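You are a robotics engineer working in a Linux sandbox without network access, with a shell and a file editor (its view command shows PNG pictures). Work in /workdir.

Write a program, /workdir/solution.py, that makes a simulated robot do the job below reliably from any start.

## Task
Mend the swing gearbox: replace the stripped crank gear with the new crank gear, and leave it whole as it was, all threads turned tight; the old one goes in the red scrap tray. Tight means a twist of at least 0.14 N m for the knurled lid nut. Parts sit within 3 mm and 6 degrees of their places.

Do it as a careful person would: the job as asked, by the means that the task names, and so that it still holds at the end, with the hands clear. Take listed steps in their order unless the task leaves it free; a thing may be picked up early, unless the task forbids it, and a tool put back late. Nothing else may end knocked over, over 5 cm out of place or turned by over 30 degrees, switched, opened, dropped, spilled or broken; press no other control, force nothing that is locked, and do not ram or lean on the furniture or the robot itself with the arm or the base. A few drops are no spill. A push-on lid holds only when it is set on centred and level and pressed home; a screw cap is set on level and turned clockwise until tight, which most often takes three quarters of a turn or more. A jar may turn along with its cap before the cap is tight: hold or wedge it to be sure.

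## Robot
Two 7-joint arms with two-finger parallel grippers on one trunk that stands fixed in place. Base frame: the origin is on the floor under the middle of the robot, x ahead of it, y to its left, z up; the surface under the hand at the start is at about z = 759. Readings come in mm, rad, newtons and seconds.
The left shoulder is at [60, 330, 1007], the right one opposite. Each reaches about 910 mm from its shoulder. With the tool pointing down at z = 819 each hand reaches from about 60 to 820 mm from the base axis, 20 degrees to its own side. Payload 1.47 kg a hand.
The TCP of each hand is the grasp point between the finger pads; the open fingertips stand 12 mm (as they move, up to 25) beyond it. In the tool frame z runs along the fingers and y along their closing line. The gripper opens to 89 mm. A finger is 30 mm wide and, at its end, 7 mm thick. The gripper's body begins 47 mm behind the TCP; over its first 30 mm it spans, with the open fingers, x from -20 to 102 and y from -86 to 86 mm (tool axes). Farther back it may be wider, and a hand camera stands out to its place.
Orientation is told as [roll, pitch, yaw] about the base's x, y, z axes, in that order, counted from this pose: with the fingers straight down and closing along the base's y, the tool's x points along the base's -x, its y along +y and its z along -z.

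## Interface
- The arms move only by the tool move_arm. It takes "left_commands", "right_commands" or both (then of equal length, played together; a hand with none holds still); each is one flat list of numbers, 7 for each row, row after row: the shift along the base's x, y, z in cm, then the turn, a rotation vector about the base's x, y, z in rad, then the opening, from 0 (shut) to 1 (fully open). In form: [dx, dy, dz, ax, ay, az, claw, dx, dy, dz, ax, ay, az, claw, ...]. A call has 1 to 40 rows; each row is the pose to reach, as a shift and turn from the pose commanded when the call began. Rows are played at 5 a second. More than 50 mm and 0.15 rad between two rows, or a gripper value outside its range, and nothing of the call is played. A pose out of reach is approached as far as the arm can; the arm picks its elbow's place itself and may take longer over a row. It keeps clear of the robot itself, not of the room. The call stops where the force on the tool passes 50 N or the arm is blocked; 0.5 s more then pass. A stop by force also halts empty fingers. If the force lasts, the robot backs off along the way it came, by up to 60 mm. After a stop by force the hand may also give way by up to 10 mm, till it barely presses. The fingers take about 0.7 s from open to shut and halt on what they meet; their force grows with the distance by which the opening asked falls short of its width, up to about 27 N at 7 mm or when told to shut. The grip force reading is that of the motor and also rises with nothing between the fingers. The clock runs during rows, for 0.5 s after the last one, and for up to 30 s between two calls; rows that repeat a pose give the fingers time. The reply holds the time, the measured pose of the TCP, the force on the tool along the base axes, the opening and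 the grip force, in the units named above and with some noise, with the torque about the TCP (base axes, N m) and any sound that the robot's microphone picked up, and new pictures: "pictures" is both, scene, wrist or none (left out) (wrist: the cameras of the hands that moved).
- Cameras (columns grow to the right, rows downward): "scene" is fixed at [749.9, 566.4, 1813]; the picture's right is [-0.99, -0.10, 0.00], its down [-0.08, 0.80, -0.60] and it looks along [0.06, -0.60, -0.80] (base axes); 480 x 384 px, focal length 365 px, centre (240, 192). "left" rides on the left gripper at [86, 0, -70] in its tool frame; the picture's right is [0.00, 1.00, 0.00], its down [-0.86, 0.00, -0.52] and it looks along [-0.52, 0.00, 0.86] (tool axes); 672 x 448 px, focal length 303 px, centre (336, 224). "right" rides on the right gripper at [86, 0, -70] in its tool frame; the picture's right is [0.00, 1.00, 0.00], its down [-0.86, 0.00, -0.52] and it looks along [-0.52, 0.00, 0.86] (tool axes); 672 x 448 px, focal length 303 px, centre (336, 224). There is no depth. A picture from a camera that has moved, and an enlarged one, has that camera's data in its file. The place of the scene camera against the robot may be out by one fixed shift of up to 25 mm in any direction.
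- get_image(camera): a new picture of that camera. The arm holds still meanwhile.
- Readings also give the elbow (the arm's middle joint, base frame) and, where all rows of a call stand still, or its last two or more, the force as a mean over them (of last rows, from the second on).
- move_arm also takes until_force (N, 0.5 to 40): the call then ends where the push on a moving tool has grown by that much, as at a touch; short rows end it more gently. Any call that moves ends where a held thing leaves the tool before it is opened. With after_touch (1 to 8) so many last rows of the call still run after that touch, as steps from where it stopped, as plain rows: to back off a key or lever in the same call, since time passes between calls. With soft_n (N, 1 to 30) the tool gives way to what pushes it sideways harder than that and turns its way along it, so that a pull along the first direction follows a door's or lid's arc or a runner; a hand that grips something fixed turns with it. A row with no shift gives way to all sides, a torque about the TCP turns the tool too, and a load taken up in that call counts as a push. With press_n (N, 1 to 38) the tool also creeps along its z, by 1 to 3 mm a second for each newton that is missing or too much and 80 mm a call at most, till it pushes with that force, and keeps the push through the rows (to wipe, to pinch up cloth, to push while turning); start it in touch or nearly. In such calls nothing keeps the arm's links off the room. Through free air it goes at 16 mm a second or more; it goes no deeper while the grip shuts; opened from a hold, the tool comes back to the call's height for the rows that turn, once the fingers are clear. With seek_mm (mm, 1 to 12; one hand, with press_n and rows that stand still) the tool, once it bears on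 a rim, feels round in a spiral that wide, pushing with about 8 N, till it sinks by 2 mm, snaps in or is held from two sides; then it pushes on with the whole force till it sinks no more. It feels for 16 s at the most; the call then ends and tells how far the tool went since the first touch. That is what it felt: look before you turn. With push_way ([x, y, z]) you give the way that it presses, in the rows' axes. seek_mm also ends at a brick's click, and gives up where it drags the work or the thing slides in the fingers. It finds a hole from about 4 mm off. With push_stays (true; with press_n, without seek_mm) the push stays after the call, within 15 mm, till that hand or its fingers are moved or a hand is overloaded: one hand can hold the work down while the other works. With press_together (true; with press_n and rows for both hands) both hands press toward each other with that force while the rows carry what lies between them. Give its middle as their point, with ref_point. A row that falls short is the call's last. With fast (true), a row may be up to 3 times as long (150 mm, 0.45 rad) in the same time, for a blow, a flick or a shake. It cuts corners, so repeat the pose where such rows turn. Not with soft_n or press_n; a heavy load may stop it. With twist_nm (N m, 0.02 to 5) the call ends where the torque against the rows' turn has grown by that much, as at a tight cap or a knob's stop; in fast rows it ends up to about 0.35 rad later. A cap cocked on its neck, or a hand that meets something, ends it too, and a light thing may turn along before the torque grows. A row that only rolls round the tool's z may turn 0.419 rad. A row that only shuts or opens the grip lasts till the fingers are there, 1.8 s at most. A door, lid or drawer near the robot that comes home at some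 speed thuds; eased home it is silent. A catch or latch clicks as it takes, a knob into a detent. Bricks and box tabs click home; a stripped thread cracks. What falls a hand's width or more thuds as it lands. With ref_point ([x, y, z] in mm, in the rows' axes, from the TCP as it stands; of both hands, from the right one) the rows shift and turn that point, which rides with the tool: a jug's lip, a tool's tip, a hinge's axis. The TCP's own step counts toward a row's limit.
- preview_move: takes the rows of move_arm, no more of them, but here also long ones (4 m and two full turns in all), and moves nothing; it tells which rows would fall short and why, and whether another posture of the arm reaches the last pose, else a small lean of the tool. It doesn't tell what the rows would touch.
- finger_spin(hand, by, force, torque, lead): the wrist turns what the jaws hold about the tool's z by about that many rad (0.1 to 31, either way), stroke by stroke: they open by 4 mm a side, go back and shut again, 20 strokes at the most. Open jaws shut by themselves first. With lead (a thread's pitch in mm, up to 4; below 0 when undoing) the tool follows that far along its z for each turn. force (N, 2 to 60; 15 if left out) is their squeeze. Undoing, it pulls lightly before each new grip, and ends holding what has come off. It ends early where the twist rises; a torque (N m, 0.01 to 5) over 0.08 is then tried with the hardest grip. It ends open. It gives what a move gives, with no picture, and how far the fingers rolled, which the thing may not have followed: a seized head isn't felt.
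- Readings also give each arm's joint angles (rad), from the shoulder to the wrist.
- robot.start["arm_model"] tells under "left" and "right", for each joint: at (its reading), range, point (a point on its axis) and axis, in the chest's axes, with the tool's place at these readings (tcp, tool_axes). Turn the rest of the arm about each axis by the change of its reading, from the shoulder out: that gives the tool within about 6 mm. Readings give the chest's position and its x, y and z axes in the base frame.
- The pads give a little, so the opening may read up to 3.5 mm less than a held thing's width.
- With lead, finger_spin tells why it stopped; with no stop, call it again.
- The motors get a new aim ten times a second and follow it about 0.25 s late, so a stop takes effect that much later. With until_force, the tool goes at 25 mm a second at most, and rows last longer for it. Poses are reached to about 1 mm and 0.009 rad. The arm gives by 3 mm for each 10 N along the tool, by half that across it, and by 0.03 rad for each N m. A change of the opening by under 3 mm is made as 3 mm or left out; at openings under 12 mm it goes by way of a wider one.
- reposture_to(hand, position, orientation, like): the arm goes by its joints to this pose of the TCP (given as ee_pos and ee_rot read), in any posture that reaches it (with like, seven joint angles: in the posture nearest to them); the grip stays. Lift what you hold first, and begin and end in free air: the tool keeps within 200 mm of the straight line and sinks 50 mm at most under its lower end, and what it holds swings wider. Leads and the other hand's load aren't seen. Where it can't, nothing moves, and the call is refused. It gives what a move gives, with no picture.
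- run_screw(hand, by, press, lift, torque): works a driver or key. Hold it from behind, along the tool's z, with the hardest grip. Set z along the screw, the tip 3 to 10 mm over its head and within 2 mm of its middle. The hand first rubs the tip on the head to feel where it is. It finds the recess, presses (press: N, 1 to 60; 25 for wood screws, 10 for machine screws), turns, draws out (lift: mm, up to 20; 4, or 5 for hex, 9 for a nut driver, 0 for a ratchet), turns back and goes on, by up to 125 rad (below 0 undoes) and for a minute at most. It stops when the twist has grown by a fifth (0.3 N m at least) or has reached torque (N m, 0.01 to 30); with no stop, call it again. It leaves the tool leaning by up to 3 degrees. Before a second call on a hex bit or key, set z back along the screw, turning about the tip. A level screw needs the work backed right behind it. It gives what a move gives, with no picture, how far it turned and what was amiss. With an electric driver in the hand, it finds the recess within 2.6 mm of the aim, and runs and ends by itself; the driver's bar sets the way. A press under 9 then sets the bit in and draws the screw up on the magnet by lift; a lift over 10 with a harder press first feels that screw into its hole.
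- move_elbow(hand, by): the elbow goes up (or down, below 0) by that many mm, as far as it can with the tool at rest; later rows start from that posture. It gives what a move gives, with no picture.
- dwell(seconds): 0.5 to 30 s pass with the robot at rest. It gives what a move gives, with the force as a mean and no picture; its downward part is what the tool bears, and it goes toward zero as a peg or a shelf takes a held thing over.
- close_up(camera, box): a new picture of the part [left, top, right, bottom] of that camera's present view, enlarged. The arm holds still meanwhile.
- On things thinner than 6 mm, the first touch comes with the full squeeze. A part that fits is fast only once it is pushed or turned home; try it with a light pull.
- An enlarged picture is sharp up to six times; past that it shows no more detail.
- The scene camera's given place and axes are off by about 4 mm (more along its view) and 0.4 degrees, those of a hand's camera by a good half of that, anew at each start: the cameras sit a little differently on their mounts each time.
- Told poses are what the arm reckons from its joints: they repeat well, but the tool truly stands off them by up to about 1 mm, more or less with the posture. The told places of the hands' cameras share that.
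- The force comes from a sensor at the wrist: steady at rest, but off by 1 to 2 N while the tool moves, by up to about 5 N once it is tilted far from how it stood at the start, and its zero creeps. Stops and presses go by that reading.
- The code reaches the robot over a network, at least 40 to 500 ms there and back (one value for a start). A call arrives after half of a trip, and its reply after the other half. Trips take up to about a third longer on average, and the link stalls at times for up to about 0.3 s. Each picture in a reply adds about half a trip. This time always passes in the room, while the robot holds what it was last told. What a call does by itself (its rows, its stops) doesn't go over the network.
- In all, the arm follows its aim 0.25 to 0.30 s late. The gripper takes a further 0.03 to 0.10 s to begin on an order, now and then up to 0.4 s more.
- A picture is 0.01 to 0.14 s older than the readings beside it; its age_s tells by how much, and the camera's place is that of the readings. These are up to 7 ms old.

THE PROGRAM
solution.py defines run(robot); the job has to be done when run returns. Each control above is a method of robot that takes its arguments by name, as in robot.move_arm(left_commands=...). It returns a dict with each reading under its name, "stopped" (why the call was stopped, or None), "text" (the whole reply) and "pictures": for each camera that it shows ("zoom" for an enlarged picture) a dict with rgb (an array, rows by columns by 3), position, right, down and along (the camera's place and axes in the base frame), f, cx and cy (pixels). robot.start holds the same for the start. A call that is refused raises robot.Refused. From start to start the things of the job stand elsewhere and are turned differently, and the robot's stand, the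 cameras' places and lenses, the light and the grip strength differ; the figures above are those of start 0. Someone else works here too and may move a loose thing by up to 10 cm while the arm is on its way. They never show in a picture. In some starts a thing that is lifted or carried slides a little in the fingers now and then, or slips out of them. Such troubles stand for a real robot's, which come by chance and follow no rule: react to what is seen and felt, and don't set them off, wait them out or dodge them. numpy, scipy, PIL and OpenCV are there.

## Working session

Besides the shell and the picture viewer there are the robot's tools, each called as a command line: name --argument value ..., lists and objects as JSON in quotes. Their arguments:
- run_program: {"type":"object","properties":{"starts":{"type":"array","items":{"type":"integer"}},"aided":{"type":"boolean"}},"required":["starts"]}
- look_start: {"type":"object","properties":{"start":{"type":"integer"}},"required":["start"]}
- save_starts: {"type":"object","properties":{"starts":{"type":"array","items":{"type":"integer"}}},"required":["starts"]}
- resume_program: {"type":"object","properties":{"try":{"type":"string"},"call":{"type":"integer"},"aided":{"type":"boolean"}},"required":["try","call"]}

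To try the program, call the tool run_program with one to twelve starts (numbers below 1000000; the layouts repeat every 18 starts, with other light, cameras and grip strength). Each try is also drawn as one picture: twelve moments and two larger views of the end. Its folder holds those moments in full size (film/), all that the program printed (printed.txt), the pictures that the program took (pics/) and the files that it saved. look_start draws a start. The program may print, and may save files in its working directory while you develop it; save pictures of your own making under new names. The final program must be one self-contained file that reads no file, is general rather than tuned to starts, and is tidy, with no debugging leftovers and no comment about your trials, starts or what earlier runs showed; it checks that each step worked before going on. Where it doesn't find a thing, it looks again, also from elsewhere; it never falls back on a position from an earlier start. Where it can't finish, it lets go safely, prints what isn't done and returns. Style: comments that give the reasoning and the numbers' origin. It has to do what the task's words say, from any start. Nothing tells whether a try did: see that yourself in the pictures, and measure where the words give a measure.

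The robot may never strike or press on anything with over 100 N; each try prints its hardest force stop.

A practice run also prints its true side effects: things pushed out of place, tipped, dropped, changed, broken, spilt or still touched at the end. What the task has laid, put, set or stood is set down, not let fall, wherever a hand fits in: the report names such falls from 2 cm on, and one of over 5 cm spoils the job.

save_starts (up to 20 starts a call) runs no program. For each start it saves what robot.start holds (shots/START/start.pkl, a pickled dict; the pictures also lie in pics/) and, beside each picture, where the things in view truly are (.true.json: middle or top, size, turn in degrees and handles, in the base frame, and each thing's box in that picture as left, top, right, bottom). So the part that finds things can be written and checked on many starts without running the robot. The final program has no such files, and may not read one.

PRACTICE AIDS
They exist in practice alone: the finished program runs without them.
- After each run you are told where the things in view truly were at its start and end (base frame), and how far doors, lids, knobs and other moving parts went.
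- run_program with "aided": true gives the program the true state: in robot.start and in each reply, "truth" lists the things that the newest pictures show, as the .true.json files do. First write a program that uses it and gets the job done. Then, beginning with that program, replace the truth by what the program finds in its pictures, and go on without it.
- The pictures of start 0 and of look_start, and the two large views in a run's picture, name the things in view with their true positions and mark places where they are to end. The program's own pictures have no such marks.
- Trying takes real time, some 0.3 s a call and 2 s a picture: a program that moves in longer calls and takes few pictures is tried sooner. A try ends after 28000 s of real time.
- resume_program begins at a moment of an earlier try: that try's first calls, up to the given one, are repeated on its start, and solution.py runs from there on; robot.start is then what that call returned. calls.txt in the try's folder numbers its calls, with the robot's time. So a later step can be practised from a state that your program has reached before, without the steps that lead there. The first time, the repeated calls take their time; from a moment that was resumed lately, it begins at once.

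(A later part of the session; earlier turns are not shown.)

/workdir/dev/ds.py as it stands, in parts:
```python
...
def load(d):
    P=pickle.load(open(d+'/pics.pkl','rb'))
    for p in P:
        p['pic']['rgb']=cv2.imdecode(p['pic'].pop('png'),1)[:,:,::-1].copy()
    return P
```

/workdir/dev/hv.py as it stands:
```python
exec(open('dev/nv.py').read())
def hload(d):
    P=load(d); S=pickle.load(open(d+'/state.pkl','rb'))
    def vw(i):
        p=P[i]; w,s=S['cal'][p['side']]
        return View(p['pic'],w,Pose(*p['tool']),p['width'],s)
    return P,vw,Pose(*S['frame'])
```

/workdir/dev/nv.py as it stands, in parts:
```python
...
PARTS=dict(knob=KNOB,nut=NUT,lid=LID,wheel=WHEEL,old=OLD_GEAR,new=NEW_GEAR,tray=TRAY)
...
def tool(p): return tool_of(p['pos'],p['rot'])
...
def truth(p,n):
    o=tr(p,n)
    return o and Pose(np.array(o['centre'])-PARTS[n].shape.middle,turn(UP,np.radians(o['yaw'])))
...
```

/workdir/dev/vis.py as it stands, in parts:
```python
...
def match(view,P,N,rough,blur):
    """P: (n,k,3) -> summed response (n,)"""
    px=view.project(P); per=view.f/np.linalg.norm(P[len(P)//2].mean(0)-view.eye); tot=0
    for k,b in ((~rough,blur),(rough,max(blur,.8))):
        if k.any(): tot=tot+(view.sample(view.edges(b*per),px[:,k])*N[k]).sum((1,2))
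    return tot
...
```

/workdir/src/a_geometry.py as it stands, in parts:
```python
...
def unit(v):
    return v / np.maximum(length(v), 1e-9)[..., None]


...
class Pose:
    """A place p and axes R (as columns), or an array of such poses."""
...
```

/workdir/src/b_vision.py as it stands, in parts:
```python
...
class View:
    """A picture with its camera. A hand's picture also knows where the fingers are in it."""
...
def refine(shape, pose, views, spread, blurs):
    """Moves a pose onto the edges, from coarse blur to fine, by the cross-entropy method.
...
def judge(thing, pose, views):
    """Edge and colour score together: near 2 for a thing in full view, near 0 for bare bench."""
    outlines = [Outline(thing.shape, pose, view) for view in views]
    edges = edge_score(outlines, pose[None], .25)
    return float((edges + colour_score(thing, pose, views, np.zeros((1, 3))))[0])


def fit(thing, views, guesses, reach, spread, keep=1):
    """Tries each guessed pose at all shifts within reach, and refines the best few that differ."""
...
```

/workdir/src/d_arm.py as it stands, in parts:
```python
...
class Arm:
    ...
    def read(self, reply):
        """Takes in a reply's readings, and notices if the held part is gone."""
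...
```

View /workdir/runs/044_start62/film.png

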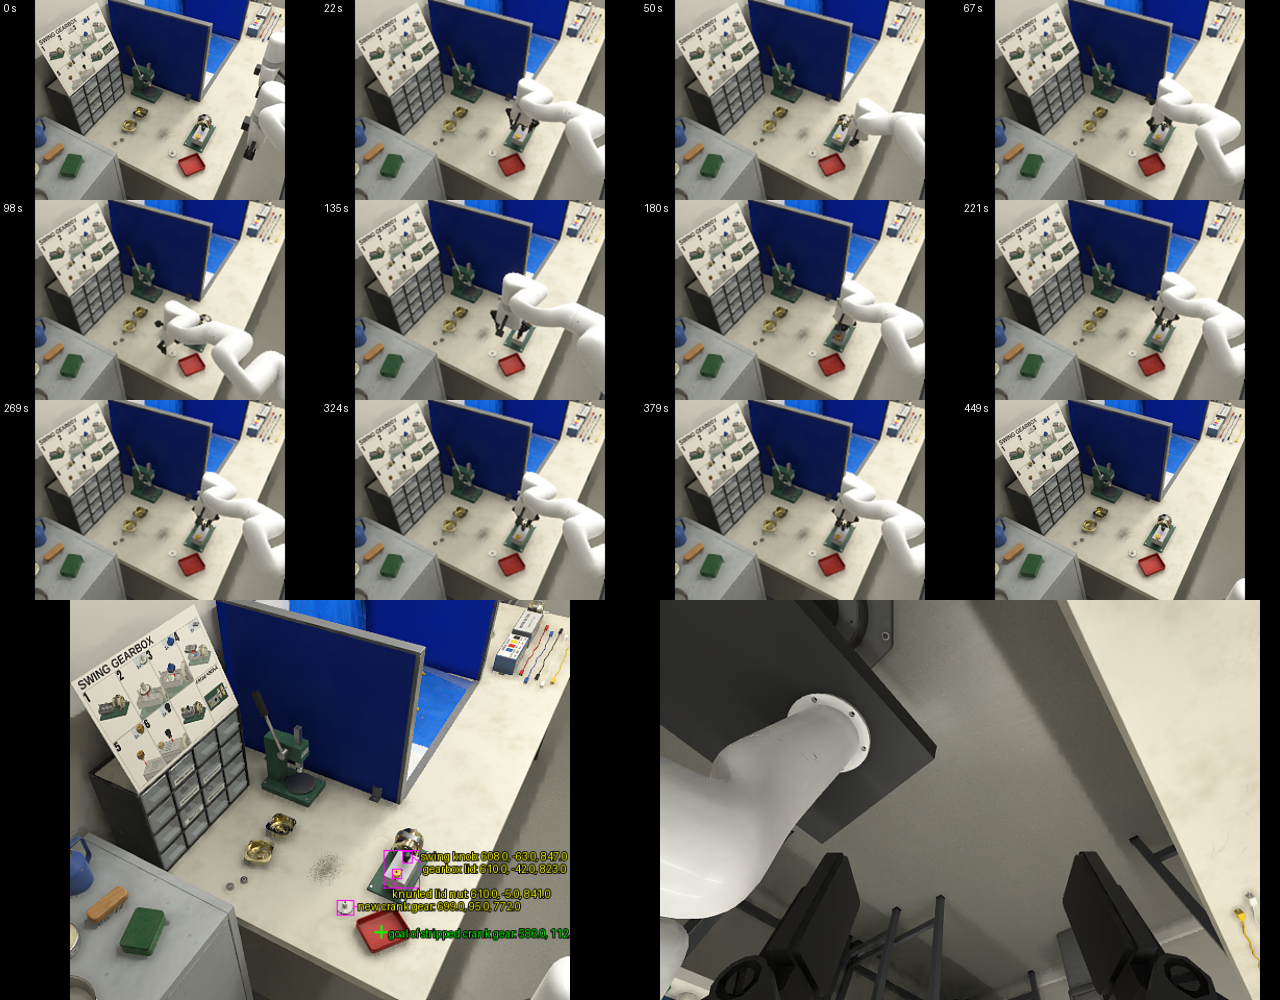

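```bash
cd /workdir && cat > solution.py <<'E'
import numpy as np
def show(tag,r):
    print(tag,r['clock'],r['left_ee_pos'],r['left_ft_force'],r['left_width'],r['left_finger_force'],[x[:200] for x in r.get('text','').split('\n') if not x.startswith(('left_','right_','chest','clock','left joints','right joints'))])
def run(robot):
    show('start',robot.start)
    for i in range(14):
        r=robot.move_arm(left_commands=[0,0,.1,0,0,0,0]*3); show('up',r)
E
```

```text
(no output)
```

resume_program --try "044_start62" --call 44 --aided true

```text
start 62: the program ran to its end; ended at 148 s after 14 calls; force stops 0; side effects: swing knob is still touched; picture: runs/045_start62/film.png
truly, at the start (base frame, mm): new crank gear middle [699.0, 95.0, 772.0], turned -138.0 degrees; gearbox lid middle [610.0, -42.0, 823.0], turned -90.0 degrees; knurled lid nut middle [610.0, -5.0, 841.0], turned -90.0 degrees; swing knob middle [608.0, -63.0, 847.0], turned -90.0 degrees; swing scrap top [586.0, 112.0, 763.0], turned 53.0 degrees; red scrap tray middle [586.0, 112.0, 771.0], turned 53.0 degrees
truly, at the end (base frame, mm): new crank gear middle [699.0, 95.0, 772.0], turned -138.0 degrees; gearbox lid middle [610.0, -42.0, 823.0], turned -90.0 degrees; knurled lid nut middle [610.0, -5.0, 841.0], turned -90.0 degrees; swing knob middle [608.0, -63.0, 861.0], turned -92.0 degrees; swing scrap top [586.0, 112.0, 763.0], turned 53.0 degrees; red scrap tray middle [586.0, 112.0, 771.0], turned 53.0 degrees; bare end shield middle [980.0, -50.0, 771.0], turned -90.0 degrees; bare end shield middle [980.0, 60.0, 771.0], turned -70.0 degrees; press ram middle [1015.0, -215.0, 923.0], slid to -0.0 (shut 0.0, open 44.0); new ball bearing middle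 [970.0, 150.0, 762.0], turned -90.0 degrees
truly, parts that move: press ram slides from 0 (shut) to 44 (open) mm: -0 at the start, -0 to -0 on the way, -0 at the end
start 127.5 [608.5, -61.8, 870.4] [-0.4, 0.4, 1.0] 21.9 26.9 []
up 128.9 [608.5, -61.8, 870.4] [0.0, 0.3, 1.0] 21.9 27.1 []
up 130.4 [608.5, -61.8, 870.4] [0.2, -0.2, -1.8] 21.9 26.8 []
up 131.8 [608.5, -61.8, 870.4] [0.3, -0.6, -4.8] 21.9 27.1 []
up 133.2 [608.6, -61.8, 870.4] [0.3, -0.7, -7.7] 21.9 27.2 []
up 134.7 [608.6, -61.8, 870.4] [0.2, -0.7, -10.4] 21.9 26.6 []
up 136.1 [608.6, -61.8, 870.4] [0.2, -1.0, -12.7] 21.9 26.4 []
up 137.6 [608.6, -61.8, 870.4] [0.9, -1.8, -14.1] 21.9 27.4 []
up 139.1 [608.6, -61.9, 870.4] [1.3, -2.2, -15.6] 21.9 27.0 []
up 140.5 [608.6, -61.9, 870.4] [1.8, -2.7, -16.9] 21.9 26.9 []
up 141.9 [608.6, -61.9, 870.4] [2.5, -2.9, -18.2] 21.9 26.8 []
up 143.4 [608.6, -61.9, 870.4] [3.0, -3.5, -19.5] 21.9 27.5 []
up 144.8 [608.8, -62.4, 882.3] [-0.2, 0.0, 0.0] 21.9 26.8 ['heard: pop']
up 146.2 [608.5, -62.3, 882.9] [-0.1, -0.2, 0.1] 21.9 27.3 []
up 147.7 [608.6, -62.3, 883.9] [-0.2, -0.1, 0.1] 21.9 26.9 []
```

```bash
cd /workdir && for d in runs/03[4-9]_* runs/04[1-4]_*; do [ -f $d/log.txt ] && echo "$d $(grep -m1 -A2 "until_force': 16" $d/log.txt | grep "until_force': 16" | sed -E 's/.*> F//; s/ j \[[^]]*\]//; s/ +/ /g; s/; the commanded.*"//' | cut -c1-150| tr '\n' '|')"; done
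```

```text
runs/034_start11  [-0.1 -0.3 0.1] w 22.0 {'until_force': 16} ['heard: pop']|
runs/035_start10  [-0.1 -0.1 -0.3] w 22.0 {'until_force': 16} ['heard: pop']|
runs/035_start12  [0.1 0.1 0.2] w 21.8 {'until_force': 16} ['heard: pop']|
runs/035_start13  [-0.2 0.2 -0.1] w 22.0 {'until_force': 16} ['heard: pop']|
runs/035_start14  [-0.2 0. -0.3] w 22.0 {'until_force': 16} ['heard: pop']|
runs/035_start15  [-0.3 -0.3 0. ] w 22.1 {'until_force': 16} ['heard: pop']|
runs/035_start16  [ 0.1 -0.2 -0.2] w 22.0 {'until_force': 16} ['heard: pop']|
runs/035_start17  [0.1 0.2 0. ] w 22.0 {'until_force': 16} ['heard: pop']|
runs/035_start9  [ 0. -0.1 0. ] w 22.1 {'until_force': 16} ['heard: pop']|
runs/036_start0  [0.3 0.3 0.2] w 22.0 {'until_force': 16} ['heard: pop']|
runs/036_start1  [0.3 0. 0.1] w 22.1 {'until_force': 16} ['heard: pop']|
runs/036_start2  [ 0. 0. -0.3] w 22.0 {'until_force': 16} ['heard: pop']|
runs/036_start3  [0.1 0.3 0. ] w 22.1 {'until_force': 16} ['heard: pop']|
runs/037_start4  [ 0.2 -0.2 -0.2] w 21.9 {'until_force': 16} ['heard: pop']|
runs/038_start4  [ 0.2 -0.3 -0.2] w 21.9 {'until_force': 16} ['heard: pop']|
runs/038_start6  [ 0.1 0. -0.1] w 22.1 {'until_force': 16} ['heard: pop']|
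runs/038_start7  [ 0. 0. -0.2] w 21.9 {'until_force': 16} ['heard: pop']|
runs/039_start4  [ 0.1 -0.3 -0.1] w 21.9 {'until_force': 16} ['heard: pop']|
runs/039_start6  [-0.1 0. -0.1] w 22.1 {'until_force': 16} ['heard: pop']|
runs/039_start8  [ 0. 0.1 -0.2] w 21.9 {'until_force': 16} ['heard: pop']|
runs/039_start9  [ 0. -0.1 0. ] w 22.1 {'until_force': 16} ['heard: pop']|
runs/041_start6  [-0.2 -0.3 0. ] w 22.1 e 155 {'until_force': 16} ['heard: pop']|
runs/042_start10  [-0.1 0. -0.3] w 22.0 e 237 {'until_force': 16} ['heard: pop']|
runs/042_start5  [-0.3 -0.3 0.2] w 22.1 e 267 {'until_force': 16} ['heard: pop']|
runs/042_start9  [ 0.1 -0.1 0. ] w 22.1 e 173 {'until_force': 16} ['heard: pop']|
runs/043_start54  [-0.3 0.1 -0.4] w 22.1 e 142 {'until_force': 16} ['heard: pop']|
runs/044_start55  [-0.1 -0.1 -0.2] w 22.0 e 226 {'until_force': 16} ['heard: pop']|
runs/044_start56  [ 0.2 0.1 -0.2] w 21.9 e 252 {'until_force': 16} ['heard: pop']|
runs/044_start57  [ 0.1 -0.1 -0.3] w 22.1 e 208 {'until_force': 16} ['heard: pop']|
runs/044_start58  [-0.3 -0.1 0.2] w 22.0 e 222 {'until_force': 16} ['heard: pop']|
runs/044_start59  [ 0. 0.2 -0.3] w 22.1 e 267 {'until_force': 16} ['heard: pop']|
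runs/044_start60  [ 0.1 -0.2 0.2] w 22.0 e 160 {'until_force': 16} ['heard: pop']|
runs/044_start61  [ 0.2 -0.1 0.2] w 22.1 e 171 {'until_force': 16} ['heard: pop']|
runs/044_start62  [ 0.3 -0.1 -0.3] w 21.9 e 159 {'until_force': 16} ["stopped in row 6 (left hand): the force on the tool changed by as much as was asked]|
runs/044_start63  [0.1 0.1 0.2] w 22.0 e 175 {'until_force': 16} ['heard: pop']|
```

resume_program --try "044_start60" --call 32 --aided true

```text
start 60: the program ran to its end; ended at 104 s after 14 calls; force stops 0; side effects: swing knob is still touched; picture: runs/046_start60/film.png
truly, at the start (base frame, mm): new crank gear middle [515.0, 15.0, 772.0], turned -98.0 degrees; gearbox lid middle [610.0, -42.0, 823.0], turned -90.0 degrees; knurled lid nut middle [610.0, -5.0, 841.0], turned -90.0 degrees; swing knob middle [608.0, -63.0, 847.0], turned -90.0 degrees; swing scrap top [604.0, 146.0, 763.0], turned -51.0 degrees; red scrap tray middle [604.0, 146.0, 771.0], turned -51.0 degrees
truly, at the end (base frame, mm): new crank gear middle [515.0, 15.0, 772.0], turned -98.0 degrees; gearbox lid middle [610.0, -42.0, 823.0], turned -90.0 degrees; knurled lid nut middle [610.0, -5.0, 841.0], turned -90.0 degrees; swing knob middle [608.0, -63.0, 862.0], turned -90.0 degrees; swing scrap top [604.0, 146.0, 763.0], turned -51.0 degrees; red scrap tray middle [604.0, 146.0, 771.0], turned -51.0 degrees; bare end shield middle [980.0, -50.0, 771.0], turned -90.0 degrees; bare end shield middle [980.0, 60.0, 771.0], turned -70.0 degrees; new ball bearing middle [970.0, 150.0, 762.0], turned -90.0 degrees
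truly, parts that move: press ram slides from 0 (shut) to 44 (open) mm: -0 at the start, -0 to -0 on the way, -0 at the end
start 86.0 [608.0, -63.8, 867.6] [0.6, 0.1, 0.4] 22.0 28.0 []
up 88.0 [608.0, -63.8, 867.6] [0.7, -0.6, -1.9] 22.0 28.3 []
up 89.2 [608.3, -64.2, 872.8] [-1.1, 1.2, 0.3] 22.0 27.7 ['heard: pop']
up 91.2 [607.6, -63.7, 870.3] [0.2, -0.1, 0.0] 22.0 27.9 []
up 92.4 [607.8, -63.8, 871.1] [0.0, -0.2, -0.2] 22.0 27.2 []
up 93.6 [607.7, -63.7, 872.2] [0.2, 0.2, -0.2] 22.0 27.7 []
up 94.8 [607.9, -63.9, 873.4] [0.0, 0.0, -0.1] 22.0 27.8 []
up 96.0 [607.8, -63.6, 874.4] [-0.1, -0.2, -0.1] 22.0 28.2 []
up 97.1 [607.9, -63.7, 875.4] [-0.2, -0.1, 0.0] 22.0 27.9 []
up 98.3 [607.9, -63.6, 876.3] [0.1, -0.1, -0.2] 22.0 27.6 []
up 99.5 [607.9, -63.5, 877.5] [0.0, 0.3, -0.2] 22.0 28.0 []
up 100.7 [608.0, -63.6, 878.4] [0.0, 0.2, -0.3] 22.0 27.7 []
up 101.9 [607.9, -63.5, 879.5] [0.2, -0.2, -0.1] 22.0 27.7 []
up 103.1 [607.9, -63.5, 880.5] [0.0, -0.1, -0.3] 22.0 27.9 []
up 104.3 [607.9, -63.7, 881.7] [0.3, 0.0, -0.2] 22.0 27.7 []
```

```bash
cd /workdir && cat > solution.py <<'E'
import numpy as np
def show(tag,r):
    print(tag,r['clock'],r['left_ee_pos'],r['left_ee_rot'][2],r['left_ft_force'],r['left_moment'],r['left_width'],r['left_finger_force'],r['left_joint angles'][6],[x[:120] for x in r.get('text','').split('\n') if x and not x.startswith(('left_','right_','chest','clock','left joints','right joints'))])
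def run(robot):
    show('start',robot.start)
    r=robot.move_arm(left_commands=sum([[0,0,0,0,0,.4*i,.4] for i in range(1,13)],[])); show('back',r)
    r=robot.move_arm(left_commands=[0,0,0,0,0,0,0]*3); show('shut',r)
    for i in range(9):
        r=robot.move_arm(left_commands=[0,0,0,0,0,-.25,0]+[0,0,0,0,0,-.5,0]*3); show('turn',r)
E
```

```text
(no output)
```

resume_program --try "044_start61" --call 171 --aided true

```text
start 61: the program ran to its end; ended at 553 s after 11 calls; force stops 0; side effects: swing nut is still touched; picture: runs/047_start61/film.png
truly, at the start (base frame, mm): new crank gear middle [633.0, 100.0, 772.0], turned 24.0 degrees; gearbox lid middle [560.0, -92.0, 823.0], turned -90.0 degrees; knurled lid nut middle [560.0, -55.0, 841.0], turned -90.0 degrees; swing knob middle [558.0, -113.0, 847.0], turned -90.0 degrees; swing scrap top [501.0, 36.0, 763.0], turned -87.0 degrees; red scrap tray middle [501.0, 36.0, 771.0], turned -87.0 degrees
truly, at the end (base frame, mm): new crank gear middle [558.0, -86.0, 812.0], turned 9.0 degrees; gearbox lid middle [560.0, -92.0, 823.0], turned -90.0 degrees; knurled lid nut middle [560.0, -55.0, 841.0], turned -104.0 degrees; swing knob middle [471.0, -135.0, 773.0], turned -120.0 degrees; stripped crank gear middle [502.0, 37.0, 776.0], turned -90.0 degrees; swing scrap top [501.0, 36.0, 763.0], turned -87.0 degrees; red scrap tray middle [501.0, 36.0, 771.0], turned -87.0 degrees; bare end shield middle [930.0, -100.0, 771.0], turned -90.0 degrees; bare end shield middle [930.0, 10.0, 771.0], turned -70.0 degrees; new ball bearing middle [920.0, 100.0, 762.0], turned -90.0 degrees; new ball bearing middle [940.0, 135.0, 762.0], turned -90.0 degrees
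truly, parts that move: press ram slides from 0 (shut) to 44 (open) mm: -0 at the start, -0 to -0 on the way, -0 at the end
start 532.8 [560.6, -54.7, 865.1] -0.705 [0.4, 0.9, -0.5] [-0.11, 0.07, -0.01] 34.0 0.0 -2.887 ['fingers rolled: 21.118', 'strokes: 7']
back 536.0 [561.3, -54.5, 864.5] -2.183 [0.7, 0.4, -0.6] [-0.03, 0.12, -0.01] 34.0 0.0 1.559 []
shut 537.6 [560.6, -54.5, 864.7] -2.187 [-1.3, 2.2, 0.2] [-0.05, 0.15, 0.0] 21.1 21.1 1.555 []
turn 539.3 [560.7, -54.6, 864.7] -2.689 [0.1, 0.7, -0.6] [-0.02, 0.06, -0.03] 21.1 20.6 1.087 []
turn 540.9 [560.8, -54.8, 864.6] 3.093 [0.3, 0.6, -0.4] [-0.04, 0.05, -0.02] 21.1 21.0 0.625 []
turn 542.8 [560.8, -55.0, 864.6] 2.594 [0.9, 0.4, -0.9] [-0.04, 0.12, -0.04] 21.1 21.5 0.164 []
turn 544.4 [560.5, -55.1, 864.5] 2.096 [0.7, 0.5, -0.9] [-0.03, 0.11, -0.02] 21.1 20.9 -0.295 []
turn 546.1 [560.4, -55.3, 864.4] 1.594 [0.1, 0.9, -0.2] [-0.09, 0.0, -0.02] 21.1 21.0 -0.757 []
turn 547.8 [560.2, -55.2, 864.4] 1.093 [-1.0, -1.5, -0.4] [-0.11, 0.01, -0.01] 21.1 21.1 -1.22 []
turn 549.4 [560.0, -55.2, 864.3] 0.59 [-0.6, -2.5, -0.8] [0.02, 0.15, 0.0] 21.1 20.8 -1.684 []
turn 551.0 [559.9, -55.3, 864.4] 0.087 [-0.7, -1.6, -0.9] [-0.01, 0.15, 0.04] 21.1 20.6 -2.149 []
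turn 552.7 [561.1, -55.4, 864.3] -0.408 [1.2, -1.3, -0.5] [-0.12, 0.0, 0.07] 22.1 20.3 -2.609 []
```

```bash
cd /workdir && cat > solution.py <<'E'
import numpy as np
def show(tag,r):
    print(tag,r['left_ee_pos'],r['left_ee_rot'][2],r['left_ft_force'],r['left_moment'][2],r['left_width'],r['left_finger_force'],[x[:120] for x in r.get('text','').split('\n') if x and not x.startswith(('left_','right_','chest','clock','left joints','right joints'))], [o['yaw'] for o in r.get('truth',[]) if 'nut' in o['name']])
def run(robot):
    r=robot.move_arm(left_commands=sum([[0,0,0,0,0,.4*i,.4] for i in range(1,13)],[]))
    r=robot.move_arm(left_commands=[0,0,0,0,0,0,0]*3)
    r=robot.move_arm(left_commands=sum([[0,0,0,0,0,-.25*i,0] for i in range(1,16)],[])); show('turn',r)
    r=robot.move_arm(left_commands=[0,0,0,0,0,0,.4]*3)
    r=robot.move_arm(left_commands=sum([[0,0,0,0,0,.4*i,.4] for i in range(1,10)],[])); show('back',r)
    r=robot.move_arm(left_commands=[0,0,0,0,0,0,0]*3); show('shut',r)
    for i in range(20):
        r=robot.move_arm(left_commands=[0,0,0,0,0,-.1,0]*3); show('turn',r)
E
```

```text
(no output)
```

resume_program --try "044_start61" --call 171 --aided true

```text
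start 61: the program ran to its end; ended at 577 s after 26 calls; force stops 0; side effects: swing nut is still touched; picture: runs/048_start61/film.png
truly, at the start (base frame, mm): new crank gear middle [633.0, 100.0, 772.0], turned 24.0 degrees; gearbox lid middle [560.0, -92.0, 823.0], turned -90.0 degrees; knurled lid nut middle [560.0, -55.0, 841.0], turned -90.0 degrees; swing knob middle [558.0, -113.0, 847.0], turned -90.0 degrees; swing scrap top [501.0, 36.0, 763.0], turned -87.0 degrees; red scrap tray middle [501.0, 36.0, 771.0], turned -87.0 degrees
truly, at the end (base frame, mm): gearbox lid middle [560.0, -92.0, 823.0], turned -90.0 degrees; knurled lid nut middle [560.0, -55.0, 841.0], turned -106.0 degrees; swing knob middle [471.0, -135.0, 773.0], turned -120.0 degrees; stripped crank gear middle [502.0, 37.0, 776.0], turned -90.0 degrees; swing scrap top [501.0, 36.0, 763.0], turned -87.0 degrees; red scrap tray middle [501.0, 36.0, 771.0], turned -87.0 degrees; bare end shield middle [930.0, -100.0, 771.0], turned -90.0 degrees; bare end shield middle [930.0, 10.0, 771.0], turned -70.0 degrees; new ball bearing middle [920.0, 100.0, 762.0], turned -90.0 degrees; new ball bearing middle [940.0, 135.0, 762.0], turned -90.0 degrees
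turn [559.9, -55.1, 864.5] 0.34 [-0.6, -1.6, -0.6] -0.02 21.1 20.6 [] [-70.0]
back [561.1, -54.7, 865.0] -2.335 [0.7, 0.4, -0.6] -0.01 35.6 0.2 [] [-70.0]
shut [560.6, -54.4, 864.8] -2.337 [-1.4, 2.3, -0.6] 0.02 21.4 20.6 [] [-70.0]
turn [560.6, -54.4, 864.8] -2.44 [0.9, 0.9, -0.7] 0.01 21.4 20.9 [] [-76.0]
turn [560.7, -54.4, 864.8] -2.536 [-0.1, 0.6, -0.1] 0.02 21.4 20.8 [] [-81.0]
turn [560.7, -54.4, 864.8] -2.641 [0.8, 0.7, -0.6] 0.03 21.4 20.8 [] [-87.0]
turn [560.8, -54.4, 864.8] -2.738 [0.9, 0.5, -0.6] 0.06 21.4 20.8 [] [-93.0]
turn [560.8, -54.6, 864.8] -2.84 [0.0, 0.2, -0.1] 0.11 21.4 21.1 [] [-98.0]
turn [560.8, -54.7, 864.8] -2.937 [0.0, 0.9, 0.2] 0.15 21.4 20.8 [] [-103.0]
turn [561.1, -54.7, 864.8] -3.039 [1.6, -0.6, -0.8] 0.09 22.1 21.3 [] [-103.0]
turn [560.7, -54.8, 864.7] -3.138 [-0.2, 1.4, 0.0] 0.06 22.1 21.4 [] [-103.0]
turn [560.7, -54.9, 864.7] 3.044 [0.5, 0.8, -0.1] 0.05 21.4 20.7 [] [-103.0]
turn [560.5, -54.9, 864.5] 2.943 [0.6, 0.4, -0.4] 0.04 21.1 21.2 [] [-103.0]
turn [560.5, -55.0, 864.5] 2.847 [-1.1, 2.4, 0.2] 0.14 21.4 21.1 [] [-104.0]
turn [560.7, -55.1, 864.5] 2.749 [0.6, -0.2, -0.5] 0.08 21.4 21.0 [] [-105.0]
turn [560.5, -55.0, 864.5] 2.646 [0.2, 1.4, -0.5] 0.1 22.1 21.1 [] [-105.0]
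turn [560.7, -55.0, 864.5] 2.545 [0.4, -0.2, -0.6] 0.03 22.1 20.8 [] [-105.0]
turn [560.5, -55.0, 864.4] 2.442 [0.2, 1.0, -0.4] -0.02 21.4 21.0 [] [-105.0]
turn [560.7, -54.9, 864.4] 2.344 [-2.5, 2.7, 0.5] 0.1 21.1 21.1 [] [-105.0]
turn [560.8, -55.2, 864.4] 2.248 [0.0, 0.0, -0.4] 0.1 21.4 20.5 [] [-106.0]
turn [560.7, -55.3, 864.4] 2.141 [0.7, 0.5, -0.6] 0.12 22.1 20.8 [] [-106.0]
turn [560.8, -55.2, 864.4] 2.046 [0.1, -0.1, -0.8] 0.03 22.1 20.9 [] [-106.0]
turn [560.7, -55.3, 864.4] 1.946 [0.6, 0.2, -0.7] 0.02 21.4 21.0 [] [-106.0]
```

```bash
cd /workdir && cat > solution.py <<'E'
import numpy as np
def show(tag,r):
    print(tag,r['clock'],r['left_ee_pos'],r['left_ee_rot'][2],r['left_ft_force'],r['left_moment'][2],r['left_width'],r['left_finger_force'],[x[:120] for x in r.get('text','').split('\n') if x and not x.startswith(('left_','right_','chest','clock','left joints','right joints'))], [o['yaw'] for o in r.get('truth',[]) if 'nut' in o['name']])
def run(robot):
    for t in (.16,.2,.2,.25,.25,.3,.35):
        r=robot.finger_spin(hand='left',by=10,force=60,torque=t,lead=.8); show(t,r)
E
```

```text
(no output)
```

resume_program --try "044_start61" --call 171 --aided true

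```text
start 61: the program ran to its end; ended at 852 s after 7 calls; force stops 0; side effects: none; picture: runs/049_start61/film.png
truly, at the start (base frame, mm): new crank gear middle [633.0, 100.0, 772.0], turned 24.0 degrees; gearbox lid middle [560.0, -92.0, 823.0], turned -90.0 degrees; knurled lid nut middle [560.0, -55.0, 841.0], turned -90.0 degrees; swing knob middle [558.0, -113.0, 847.0], turned -90.0 degrees; swing scrap top [501.0, 36.0, 763.0], turned -87.0 degrees; red scrap tray middle [501.0, 36.0, 771.0], turned -87.0 degrees
truly, at the end (base frame, mm): gearbox lid middle [560.0, -92.0, 823.0], turned -90.0 degrees; knurled lid nut middle [560.0, -55.0, 841.0], turned -118.0 degrees; swing knob middle [471.0, -135.0, 773.0], turned -120.0 degrees; stripped crank gear middle [502.0, 37.0, 776.0], turned -90.0 degrees; swing scrap top [501.0, 36.0, 763.0], turned -87.0 degrees; red scrap tray middle [501.0, 36.0, 771.0], turned -87.0 degrees; bare end shield middle [930.0, -100.0, 771.0], turned -90.0 degrees; bare end shield middle [930.0, 10.0, 771.0], turned -70.0 degrees; new ball bearing middle [920.0, 100.0, 762.0], turned -90.0 degrees; new ball bearing middle [940.0, 135.0, 762.0], turned -90.0 degrees
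0.16 568.8 [560.0, -54.6, 864.7] 2.314 [0.6, -0.1, -0.8] -0.01 33.7 0.2 ['fingers rolled: 3.857', 'strokes: 4', 'stopped: the twist at the wrist rose to the torque asked for'] [-104.0]
0.2 583.9 [560.1, -54.4, 864.6] 1.77 [0.8, 0.8, -0.3] -0.01 32.7 0.0 ['fingers rolled: 0.489', 'strokes: 2', 'stopped: the twist at the wrist rose to the torque asked for'] [-105.0]
0.2 645.8 [560.3, -55.1, 864.9] 1.684 [0.6, 0.8, -1.1] -0.02 32.7 0.1 ['fingers rolled: 6.126', 'strokes: 8', 'stopped: the twist at the wrist rose to the torque asked for'] [-109.0]
0.25 705.1 [560.0, -54.8, 865.6] 1.827 [0.8, 0.3, -0.5] -0.01 32.7 0.0 ['fingers rolled: 10.001', 'strokes: 6'] [-113.0]
0.25 760.1 [559.9, -55.6, 866.1] 1.279 [0.8, 0.1, -0.5] -0.02 32.7 0.0 ['fingers rolled: 10.001', 'strokes: 6'] [-115.0]
0.3 805.8 [560.1, -55.0, 866.9] 0.705 [0.6, 0.5, -0.3] -0.01 32.7 0.0 ['fingers rolled: 10.001', 'strokes: 5'] [-116.0]
0.35 851.6 [560.2, -54.9, 866.9] 0.139 [0.8, 0.2, -0.1] -0.01 32.7 0.0 ['fingers rolled: 10.001', 'strokes: 4'] [-118.0]
```

```bash
cd /workdir && for d in runs/03[4-9]_* runs/04[1-4]_*; do [ -f $d/log.txt ] && echo "${d:5} $(grep 'judge measure_gearbox' $d/log.txt | head -4 | sed -E 's/.* ([0-9.]+) <.*ERR/\1/' | tr -s ' ' | tr '\n' ' ') | $(grep 'judge inspect' $d/log.txt | head -3 | sed -E 's/.*ERR//; s/ +[-0-9.]+ *\]/]/' | tr -s ' '| tr '\n' ' ')"; done | sed -E 's/([0-9]\.[0-9])[0-9]( |\])/\1\2/g'
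```

```text
034_start11 1.3 [-0.1 0.2 2.0] 1.5 [-0.3 0.2 1.5] 0.9 [ 0.9 -0.6 0. ] 1.0 [0.4 0.1 0. ]  |  [ 0.2 -1.2]  [ 0.1 -0.9]  [ 0.5 -0.6] 
035_start10 1.1 [-0.2 -0.2 1.2] 1.3 [0.0 0.7 0.3] 1.1 [-1.2 -0.0 -0.1 ] 1.2 [ 0.1 0.9 -0.1 ]  |  [ 0.0 -0.6]  [ 0.2 -0.0]  [ 0.1 0.2] 
035_start12 1.1 [-0.6 -0.5 -2.0] 1.1 [ 1.0 -0.5 -0.7] 1.0 [ 0.3 0.3 -0.2 ] 1.0 [ 1.1 -0.7 -0.2 ]  |  [-0.3 -0.2]  [-0.5 -0.1]  [-0.3 0.4] 
035_start13 1.5 [-0.0 0.3 0.3] 1.5 [-0.2 0.5 -0.5] 1.4 [-0.1 0.2 -0.1 ] 1.4 [-0.2 0.5 -0.1 ]  |  [ 0.1 -0.2]  [ 0.1 0.4]  [ 0.3 0.9] 
035_start14 1.0 [0.3 1.3 0.3] 1.1 [-0.0 0.2 1.5] 1.0 [0.4 1.3 0.2 ] 0.9 [-0.0 1.4 0.2 ]  |  [ 0.1 -1.3]  [ 0.2 -0.7]  [ 0.1 -0.5] 
035_start15 1.7 [ 0.0 -0.4 0.9] 1.5 [-0.0 0.0 0.4] 1.4 [ 0.1 -0.4 0.1 ] 1.5 [-0.0 0.0 0.1 ]  |  [-0.0 -1.0]  [ 0.0 -0.5]  [ 0.0 -0.4] 
035_start16 1.6 [ 0.4 -0.7 -0.1] 1.6 [ 0.3 -0.0 -0.6 ] 1.6 [ 0.4 -0.7 -0.3] 1.6 [ 0.3 -0.0 -0.3]  |  [ 0.3 -0.5]  [ 0.2 -0.1]  [ 0.5 0.1] 
035_start17 1.7 [-0.2 -0.5 1.2] 1.6 [-0.3 -0.1 0.7] 1.2 [-0.0 -0.3 -0.1 ] 1.3 [-0.2 -0.1 -0.1 ]  |  [-0.2 -1.1]  [-0.4 -1.]  [-0.2 -0.6] 
035_start9 1.6 [ 0.2 -0.3 0.0] 1.6 [ 0.2 0. -0.3] 1.6 [ 0.2 -0.3 -0.1 ] 1.6 [ 0.2 -0.0 -0.1 ]  |  [ 0.0 -0.2]  [ 0.0 -0.0]  [-0.3 0.4] 
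036_start0 1.1 [-0.2 -1.1 0.2 ] 1.1 [-1.5 -0.1 0.2] 1.1 [-0.2 -1.2 0. ] 1.1 [-1.4 0.2 0. ]  |  [-0.2 -0.6]  [-0.2 -0.2]  [ 0.0 -0.0] 
036_start1 1.5 [ 0.0 -0.5 -0.7] 1.5 [ 0.3 0.1 -1.2] 1.5 [ 0.0 -0.5 -0.8 ] 1.5 [ 0.3 0.1 -0.8 ]  |  [-0.3 -0.1]  [-0.0 -0.0]  [ 0.2 0.2] 
036_start2 1.0 [-2.0 0.9 0.3] 1.1 [-2.2 -0.0 0.2] 1.0 [-1.2 0.9 -0.7 ] 0.9 [-1.5 1.1 -0.7 ]  |  [-0.9 -0.7]  [-0.8 -0.6]  [-1.1 -0.1] 
036_start3 1.2 [-0.3 0.8 1.4] 1.4 [-0.4 0.6 1.0] 1.1 [ 0.1 1.0 -0.1 ] 1.2 [-0.3 0.5 -0.1 ]  |  [-0.0 -0.4]  [ 0.0 -0.0]  [ 0.1 0.3] 
037_start4 1.2 [-0.7 -1.2 -1.3] 1.3 [ 0.0 -0.4 -1.1] 1.1 [-0.9 -1.4 -0.1 ] 1.1 [ 0.3 -0.3 -0.1 ]  |  [-0.7 -0.6]  [-0.3 -0.2]  [-1.0 -1.1] 
038_start4 1.2 [-0.4 -1.4 -0.1] 1.4 [ 0.2 -0.6 -0.4] 1.2 [-0.4 -1.4 -0.2 ] 1.4 [ 0.3 -0.6 -0.2 ]  |  [-0.3 -1.2] 
038_start6 1.0 [-0.0 -2.1 -1.1] 0.9 [ 0.0 -0.8 -0.9] 1.0 [-0.0 -1.2 -0.1 ] 0.9 [-0.0 -0.4 -0.1 ]  |  [ 0.2 -0.5]  [-1.3 -1.9]  [-1.8 -1.6] 
038_start7 1.6 [-0.8 -0.4 0.2] 1.4 [-0.7 0.1 -0.1] 1.5 [-0.9 -0.4 -0.1 ] 1.4 [-0.8 0.1 -0.1 ]  |  [-0.6 -0.1]  [-0.8 -0.0]  [-0.8 0.0] 
039_start4 1.5 [-0.0 -1.1 -0.2] 1.5 [ 0.1 -0.7 -0.8] 1.4 [-0.1 -1.1 -0.5] 1.5 [ 0.1 -0.8 -0.5]  |  [-0.3 -1.1]  [ 1.1 0.1]  [ 0.0 1.4] 
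039_start6 1.0 [-0.0 -1.8 -0.9] 0.9 [ 0.1 -0.7 -0.9] 1.0 [-0.1 -0.9 0. ] 0.9 [-1.1 -1.8 0. ]  |  [ 0.0 -0.8]  [-0.3 1.0]  [ 0.4 -0.6] 
039_start8 1.2 [-0.4 -0.5 1.2] 1.1 [-0.7 -0.3 0.2] 1.0 [-0.1 -0.8 0.3 ] 1.1 [-0.7 -0.3 0.3 ]  |  [-0.0 -0.1]  [-0.1 -0.1]  [0.0 0.1] 
039_start9 1.5 [ 0.2 -0.5 -0.5] 1.6 [ 0.1 0.0 -0.8] 1.5 [ 0.2 -0.5 -0.1 ] 1.5 [ 0.3 -0.0 -0.1 ]  |  [-0.0 -0.1]  [-0.1 0.1]  [ 0.0 0.2] 
041_start6 1.0 [-0.2 -1.7 -0.6] 1.0 [-0.3 -0.6 -0.8] 1.0 [-0.2 -1.2 -0.1 ] 1.0 [-0. -0.4 -0.1 ]  |  [-0.0 -0.6]  [-1.5 -1.4]  [-1.4 -0.0] 
042_start10 1.5 [-0.1 -0.0 0.5] 1.5 [ 0.1 0.9 -0.2] 1.3 [-0.0 -0.0 -0.1 ] 1.5 [ 0.1 0.9 -0.1 ]  |  [-0.2 -0.2]  [ 1.2 -1.1]  [-0.0 -0.3] 
042_start5 1.5 [-0.4 0.0 1.8] 1.5 [-0.0 0.7 1.2] 1.1 [-1.1 0.1 0.5 ] 1.3 [-0.1 0.9 0.5 ]  |  [-0. -0.6]  [-0.7 -0.2]  [ 0.1 0.8] 
042_start9 1.4 [ 0.1 -0.4 -0.1] 1.5 [ 0.1 0. -0.5] 1.4 [ 0.1 -0.4 -0.3 ] 1.5 [ 0.1 -0.0 -0.3 ]  |  [-0.2 -0.3]  [ 0.2 0.3]  [ 1.3 0.0] 
043_start54 1.1 [1.3 1.0 0.6] 1.2 [1.2 0.6 0.8 ] 1.1 [1.3 1.0 0.7] 1.2 [1.2 0.5 0.7]  |  [0.9 0.1]  [0.9 0.2]  [ 1.2 -0.1] 
044_start55 1.2 [-1.3 0.3 0.9] 1.3 [-1.2 0.5 0.4] 1.0 [-1.9 -0.2 -0.3 ] 1.2 [-1.3 1.0 -0.3 ]  |  [-0.5 -0.2]  [-0.6 -0.1]  [-0.3 -0.0] 
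044_start56 1.4 [-0.4 -0.9 0.0] 1.5 [-0.0 -0.4 -0.5] 1.4 [-0.4 -1.0 -0.2 ] 1.5 [-0.0 -0.4 -0.2 ]  |  [-0.1 -0.8]  [-0.1 -0.4]  [-0.0 -0.4] 
044_start57 1.4 [-0.6 -1.6 0.2] 1.5 [-0.5 -0.9 -0.2] 1.4 [-0.5 -1.6 -0.1 ] 1.5 [-0.5 -0.9 -0.1 ]  |  [-0.2 -1.7]  [-0.2 -1.0]  [-0.2 -1.0] 
044_start58 1.2 [-2.1 1.5 0.6] 1.3 [-2.5 1.8 0.2] 1.0 [-2.5 0.9 -0.4 ] 1.2 [-2.7 2.0 -0.4 ]  |  [-1.5 1.1]  [-1.6 1.4]  [-1.0 1.7] 
044_start59 0.9 [-0.4 0.3 -0.2] 1.0 [0.0 0.6 1.1] 0.9 [-0.6 0.0 0.4 ] 1.0 [0.2 0.4 0.4 ]  |  [ 1.4 -0.5]  [0.5 0.5]  [0.8 0.4] 
044_start60 1.2 [0.1 1.0 3.9] 1.3 [-0.4 0.1 2.9] 0.9 [ 1.2 1.5 -0.1 ] 0.8 [ 0.9 2.1 -0.1 ]  |  [-0.2 -1.0]  [ 0.0 -1.6]  [ 0.0 -1.2] 
044_start61 1.7 [ 0.1 -1.3 -0.1 ] 1.4 [ 0.2 -0.5 -0.7] 1.7 [ 0.1 -1.3 0.3 ] 1.2 [ 0.2 -0.8 0.3 ]  |  [ 0.4 -0.6]  [ 0.5 -0.1]  [ 0.2 -0.0] 
044_start62 1.2 [0.7 1.4 1.7] 1.3 [0.7 0.7 1.7] 0.8 [0.1 0.6 5.3 ] 0.7 [0.3 2.4 5.3 ]  |  [0.7 0.6]  [ 0.7 -0.7]  [ 0.8 -0.6] 
044_start63 1.3 [0.8 0.9 0.7] 1.3 [0.5 1.2 0.2] 1.1 [ 1.0 0.6 -0.3 ] 1.2 [ 0.2 0.9 -0.3 ]  |  [ 0.9 0.1]  [ 0.9 0.4]  [ 0.9 0.5] 
```

```bash
cd /workdir && cat > /tmp/c.py <<'E'
exec(open('dev/hv.py').read())
import re
def evalrun(d):
    P=load(d); S=pickle.load(open(d+'/state.pkl','rb')); side=P[0]['side']; w,s=S['cal'][side]
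    def vw(i,ds=0):
        p=P[i]; return View(p['pic'],w,Pose(*p['tool']),p['width'],s+ds)
    rows,rhs,sc=[],[],[]
    for i in (3,4,5):
        v=vw(i)
        for k,n in enumerate(('knob','nut')):
            t=truth(P[i],n) or truth(P[3],n); part=PARTS[n]
            pose=fit(part,[v],[Pose(t.p+[2,-2,0])],[8,8,0],[2,2,0,0,0,0])[0]; sc.append(judge(part,pose,[v]))
            rows.append(np.hstack([np.kron(np.eye(2)[k],np.eye(2)),v.tool.R[:2,:2]])); rhs.append(pose.p[:2]-t.p[:2])
    A_,b=np.vstack(rows),np.hstack(rhs); x=np.linalg.lstsq(A_,b,rcond=None)[0]
    e=x[4:]; res=np.abs(A_@x-b).max()
    # inspections
    L=open(d+'/log.txt').read().split('\n'); items=[]
    for i,l in enumerate(L):
        m=re.match(r'\s*> inspect (.*?) <',l)
        if m and ' pic ' in L[i+1] and 'judge' in L[i+2]:
            k=int(L[i+1].split()[-1]); n=[n for n in PARTS if PARTS[n].name==m[1]][0]
            if P[k]['side']==side and truth(P[k],n) and float(re.search(r'tilt ([\d.]+)|$',L[i+2])[1] or 99)<3: items.append((k,n,'[0,0,8]' in l and '0.40' in l))
    out={}
    sight=unit(np.array([0,0,10.])-[86,0,-70]); far=np.array([0,0,77.])-[86,0,-70]
    # move along the finger sight line that shifts the far point by 1 in x
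    gain=sight[0]-sight[2]*far[0]/far[2]
    for tag,ds in (('0',np.zeros(3)),('A',-np.array([*e,0])),('B',-np.array([0,e[1],0])-sight*e[0]/gain)):
        E=[[],[]]
        for k,n,held in items[:22]:
            v=vw(k,ds); t=truth(P[k],n); part=PARTS[n]
            pose=refine(part.shape,t,[v],[2,2,0,0,0,0],(1.2,.6,.3))
            E[held].append((pose.p-t.p-[*x[:4].reshape(2,2).mean(0),0])@v.tool.R[:,:2])
        out[tag]=np.hstack([np.mean(E[0],0),np.mean(E[1],0) if E[1] else [np.nan]*2])
    print(d[5:],'pos',x[:4].round(1),'e',e.round(1),'res %.1f'%res,'min %.2f'%min(sc),*(f'{k}{v.round(1)}' for k,v in out.items()),flush=True)
    return np.array(list(out.values()))
R=[evalrun(d) for d in sorted(glob.glob('runs/04[1-4]_*')+glob.glob('runs/035_*'))]
print(np.sqrt(np.nanmean(np.square(R),0)))
E
python /tmp/c.py
```

```text
035_start10 pos [-0.3 -0.2 -0.   0.9] e [-0.5 -0.6] res 0.3 min 1.49 0[-0.4 -0.2 -1.1 -0. ] A[ 0.1  0.4 -0.6  0.6] B[ 0.1  0.4 -0.8  0.5]
035_start12 pos [ 0.7 -0.8  0.4 -0.2] e [ 0.3 -1.1] res 0.3 min 1.58 0[ 0.9 -1.1  0.4 -1.1] A[0.6 0.  0.1 0.1] B[0.6 0.  0.3 0.1]
035_start13 pos [-0.1  0.3 -0.4  0.4] e [0.  0.3] res 0.5 min 1.54 0[0.4 0.6 0.8 0. ] A[ 0.4  0.3  0.8 -0.3] B[ 0.4  0.3  0.8 -0.3]
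035_start14 pos [-0.5  0.  -0.8  0.6] e [-1.3  0.9] res 0.3 min 1.54 0[-1.   0.8 -1.3  0.8] A[ 0.1 -0.1 -0.  -0.2] B[ 0.3 -0.1 -0.6  0.2]
035_start15 pos [ 0.  -0.7  0.   0.1] e [-0.4 -0.2] res 0.2 min 1.54 0[-0.2 -0.1 -0.8  0.1] A[ 0.3  0.1 -0.3  0.3] B[ 0.3  0.1 -0.5  0.3]
035_start16 pos [ 0.5 -0.7  0.4 -0.2] e [ 0.2 -0.3] res 0.2 min 1.56 0[ 0.6 -0.1  0.2 -0.1] A[ 0.3  0.2 -0.1  0.1] B[0.3 0.2 0.  0.2]
035_start17 pos [-0.2 -0.9 -0.3 -0. ] e [-0.6  0.1] res 0.3 min 1.43 0[-0.5  0.  -0.8  0.1] A[ 0.1 -0.1 -0.1 -0. ] B[ 0.2 -0.1 -0.4  0.1]
035_start9 pos [ 0.2 -0.4  0.3 -0. ] e [ 0.  -0.1] res 0.4 min 1.60 0[ 0.3 -0.3  0.5 -0.3] A[ 0.3 -0.2  0.5 -0.2] B[ 0.3 -0.2  0.5 -0.2]
041_start6 pos [-1.3 -1.1 -1.  -0.6] e [0.3 1.1] res 0.3 min 1.59 0[0.7 1.  0.2 1. ] A[ 0.4 -0.  -0.1 -0.1] B[ 0.4 -0.   0.1 -0.2]
042_start10 pos [-0.  -0.2  0.1  0.9] e [-0.1 -0.2] res 0.4 min 1.51 0[ 0.1 -0.1 -0.3 -0.1] A[ 0.2  0.1 -0.2  0.1] B[ 0.2  0.1 -0.2  0.1]
042_start5 pos [-0.2 -0.1 -0.2  0.9] e [-1.  -0.3] res 0.3 min 1.41 0[-0.9 -0.1 -1.1 -0.3] A[ 0.1  0.2 -0.1  0. ] B[ 0.2  0.2 -0.4 -0.2]
042_start9 pos [ 0.1 -0.5  0.2 -0.2] e [ 0.2 -0.4] res 0.3 min 1.60 0[ 0.8 -0.5  nan  nan] A[ 0.5 -0.1  nan  nan] B[ 0.6 -0.1  nan  nan]
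043_start54 pos [1.7 0.1 1.7 0.7] e [-0.8 -0.8] res 0.4 min 1.54 0[-0.6 -0.6 -0.9 -0.7] A[ 0.1  0.2 -0.2  0.1] B[ 0.3  0.2 -0.5  0. ]
044_start55 pos [-1.2  0.6 -1.2  1. ] e [-0.4  0.5] res 0.5 min 1.40 0[-0.9  0.8 -0.8  0.9] A[-0.5  0.2 -0.4  0.3] B[-0.4  0.2 -0.6  0.3]
044_start56 pos [-0.6 -1.  -0.2 -0.4] e [0.2 0.4] res 0.3 min 1.51 0[ 0.3  0.1 -0.2  0.6] A[ 0.2 -0.3 -0.4  0.2] B[ 0.1 -0.3 -0.3  0.2]
044_start57 pos [-0.6 -1.7 -0.7 -1. ] e [-0.   0.4] res 0.3 min 1.55 0[0.4 0.3 0.2 0.2] A[ 0.4 -0.   0.2 -0.2] B[ 0.4 -0.   0.2 -0.2]
044_start58 pos [-1.8  1.5 -2.3  2.2] e [-0.4  0.6] res 0.6 min 1.51 0[-0.7  1.  -1.2  1.2] A[-0.3  0.4 -0.8  0.6] B[-0.2  0.4 -0.9  0.7]
044_start59 pos [ 0.2 -1.2 -0.8  0.1] e [-0.9  1.3] res 0.3 min 1.51 0[-0.5  1.4 -1.3  0.8] A[ 0.4  0.1 -0.4 -0.6] B[ 0.5  0.1 -0.7 -0.4]
044_start60 pos [-0.5  0.1 -0.3  0.7] e [-2.2  0.6] res 0.2 min 1.48 0[-1.6  0.5  nan  nan] A[ 0.5 -0.1  nan  nan] B[ 0.3 -0.2  nan  nan]
044_start61 pos [ 0.2 -1.4  0.2 -0.7] e [0.2 0.1] res 0.3 min 1.44 0[0.6 0.2 0.2 0.1] A[ 0.4  0.1 -0.1 -0. ] B[0.4 0.1 0.1 0. ]
044_start62 pos [0.9 0.5 0.7 1.1] e [-1.4 -0.5] res 0.2 min 1.49 0[-1.1 -0.1  nan  nan] A[0.2 0.5 nan nan] B[0.1 0.4 nan nan]
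044_start63 pos [0.3 0.7 0.3 1.2] e [-0.3  0.7] res 0.4 min 1.61 0[-0.4  0.4 -1.1  0.8] A[-0.1 -0.2 -0.8  0.1] B[-0.1 -0.3 -0.9  0.2]
[[0.72 0.61 0.8  0.64]
 [0.34 0.22 0.41 0.29]
 [0.34 0.22 0.55 0.27]]
```

```bash
cd /workdir && cat > solution.py <<'E'
import numpy as np
def show(tag,r):
    print(tag,r['left_ee_pos'],r['left_ft_force'],r['left_width'],r['left_finger_force'],[x[:120] for x in r.get('text','').split('\n') if x and not x.startswith(('left_','right_','chest','clock','left joints','right joints'))])
def run(robot):
    r=robot.move_arm(left_commands=[0,0,0,0,0,0,0]*3); show('shut',r)
    for i in range(12):
        r=robot.move_arm(left_commands=[0,0,.2,0,0,0,0]*3); show('up',r)
E
grep -nE "^ *#4[3-6] " runs/044_start61/log.txt | cut -c1-120
```

```text
85:  #43 t117.1 l 4r <[559.9 -55.2 893. ] yaw -90 lean 0> F [ 0.3  0.1 -0.4] w 36.3 j [0.06 1.13 2.19] e 209  
86:  #44 t118.7 l 4r <[560.3 -55.3 893.7] yaw -90 lean 1> F [ 0.4  0.3 -0.4] w 36.3 j [0.05 1.14 2.19] e 207  
87:  #45 t121.9 l 12r <[561.4 -54.9 863.1] yaw -90 lean 0> F [ 0.5  0.6 -0.2] w 36.3 j [0.07 1.07 2.19] e 201 {'until_fo
88:  #46 t196.6 l 0r <[560.2 -54.9 865. ] yaw -50 lean 0> F [ 0.4  0.4 -0.5] w 32.7 j [0.2  1.07 2.81] e 201 {'by': -30,
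```

resume_program --try "044_start61" --call 45 --aided true

```text
start 61: the program ran to its end; ended at 141 s after 13 calls; force stops 0; side effects: none; picture: runs/050_start61/film.png
truly, at the start (base frame, mm): new crank gear middle [633.0, 100.0, 772.0], turned 24.0 degrees; gearbox lid middle [560.0, -92.0, 823.0], turned -90.0 degrees; knurled lid nut middle [560.0, -55.0, 841.0], turned -90.0 degrees; swing knob middle [558.0, -113.0, 847.0], turned -90.0 degrees; swing scrap top [501.0, 36.0, 763.0], turned -87.0 degrees; red scrap tray middle [501.0, 36.0, 771.0], turned -87.0 degrees
truly, at the end (base frame, mm): new crank gear middle [633.0, 100.0, 772.0], turned 24.0 degrees; gearbox lid middle [560.0, -92.0, 823.0], turned -90.0 degrees; knurled lid nut middle [560.0, -55.0, 841.0], turned -90.0 degrees; swing knob middle [471.0, -135.0, 773.0], turned -120.0 degrees; swing scrap top [501.0, 36.0, 763.0], turned -87.0 degrees; red scrap tray middle [501.0, 36.0, 771.0], turned -87.0 degrees; bare end shield middle [930.0, -100.0, 771.0], turned -90.0 degrees; bare end shield middle [930.0, 10.0, 771.0], turned -70.0 degrees; new ball bearing middle [920.0, 100.0, 762.0], turned -90.0 degrees; new ball bearing middle [940.0, 135.0, 762.0], turned -90.0 degrees
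truly, parts that move: press ram slides from 0 (shut) to 44 (open) mm: -0 at the start, -0 to -0 on the way, -0 at the end
shut [560.5, -54.8, 863.3] [-2.2, 1.4, 0.1] 21.1 21.2 []
up [560.5, -54.9, 863.3] [-2.5, 2.3, -3.6] 21.1 21.0 []
up [560.5, -54.9, 863.3] [-2.2, 1.8, -9.6] 21.1 20.9 []
up [560.5, -54.9, 863.3] [-1.2, 0.9, -14.3] 21.1 21.2 []
up [560.5, -54.9, 863.3] [0.8, -0.8, -17.3] 21.1 21.0 []
up [560.7, -55.0, 867.9] [-1.3, 0.3, -14.2] 21.1 20.8 []
up [560.5, -54.8, 869.6] [-1.3, 0.5, -13.8] 21.1 21.1 []
up [561.6, -55.7, 879.6] [-0.3, 0.2, 0.1] 0.0 15.7 ['stopped in row 3 (left hand): the held thing left the tool; the commanded pose is now the measured one']
up [561.8, -55.9, 881.2] [0.4, 0.1, -0.2] 0.0 16.2 []
up [561.8, -55.9, 883.3] [0.2, 0.0, -0.2] 0.0 16.0 []
up [561.9, -55.9, 885.0] [0.4, 0.1, -0.3] 0.0 16.1 []
up [561.8, -55.8, 887.4] [0.3, 0.3, -0.3] 0.0 16.2 []
up [561.8, -56.0, 889.2] [0.1, 0.1, -0.2] 0.0 15.0 []
```

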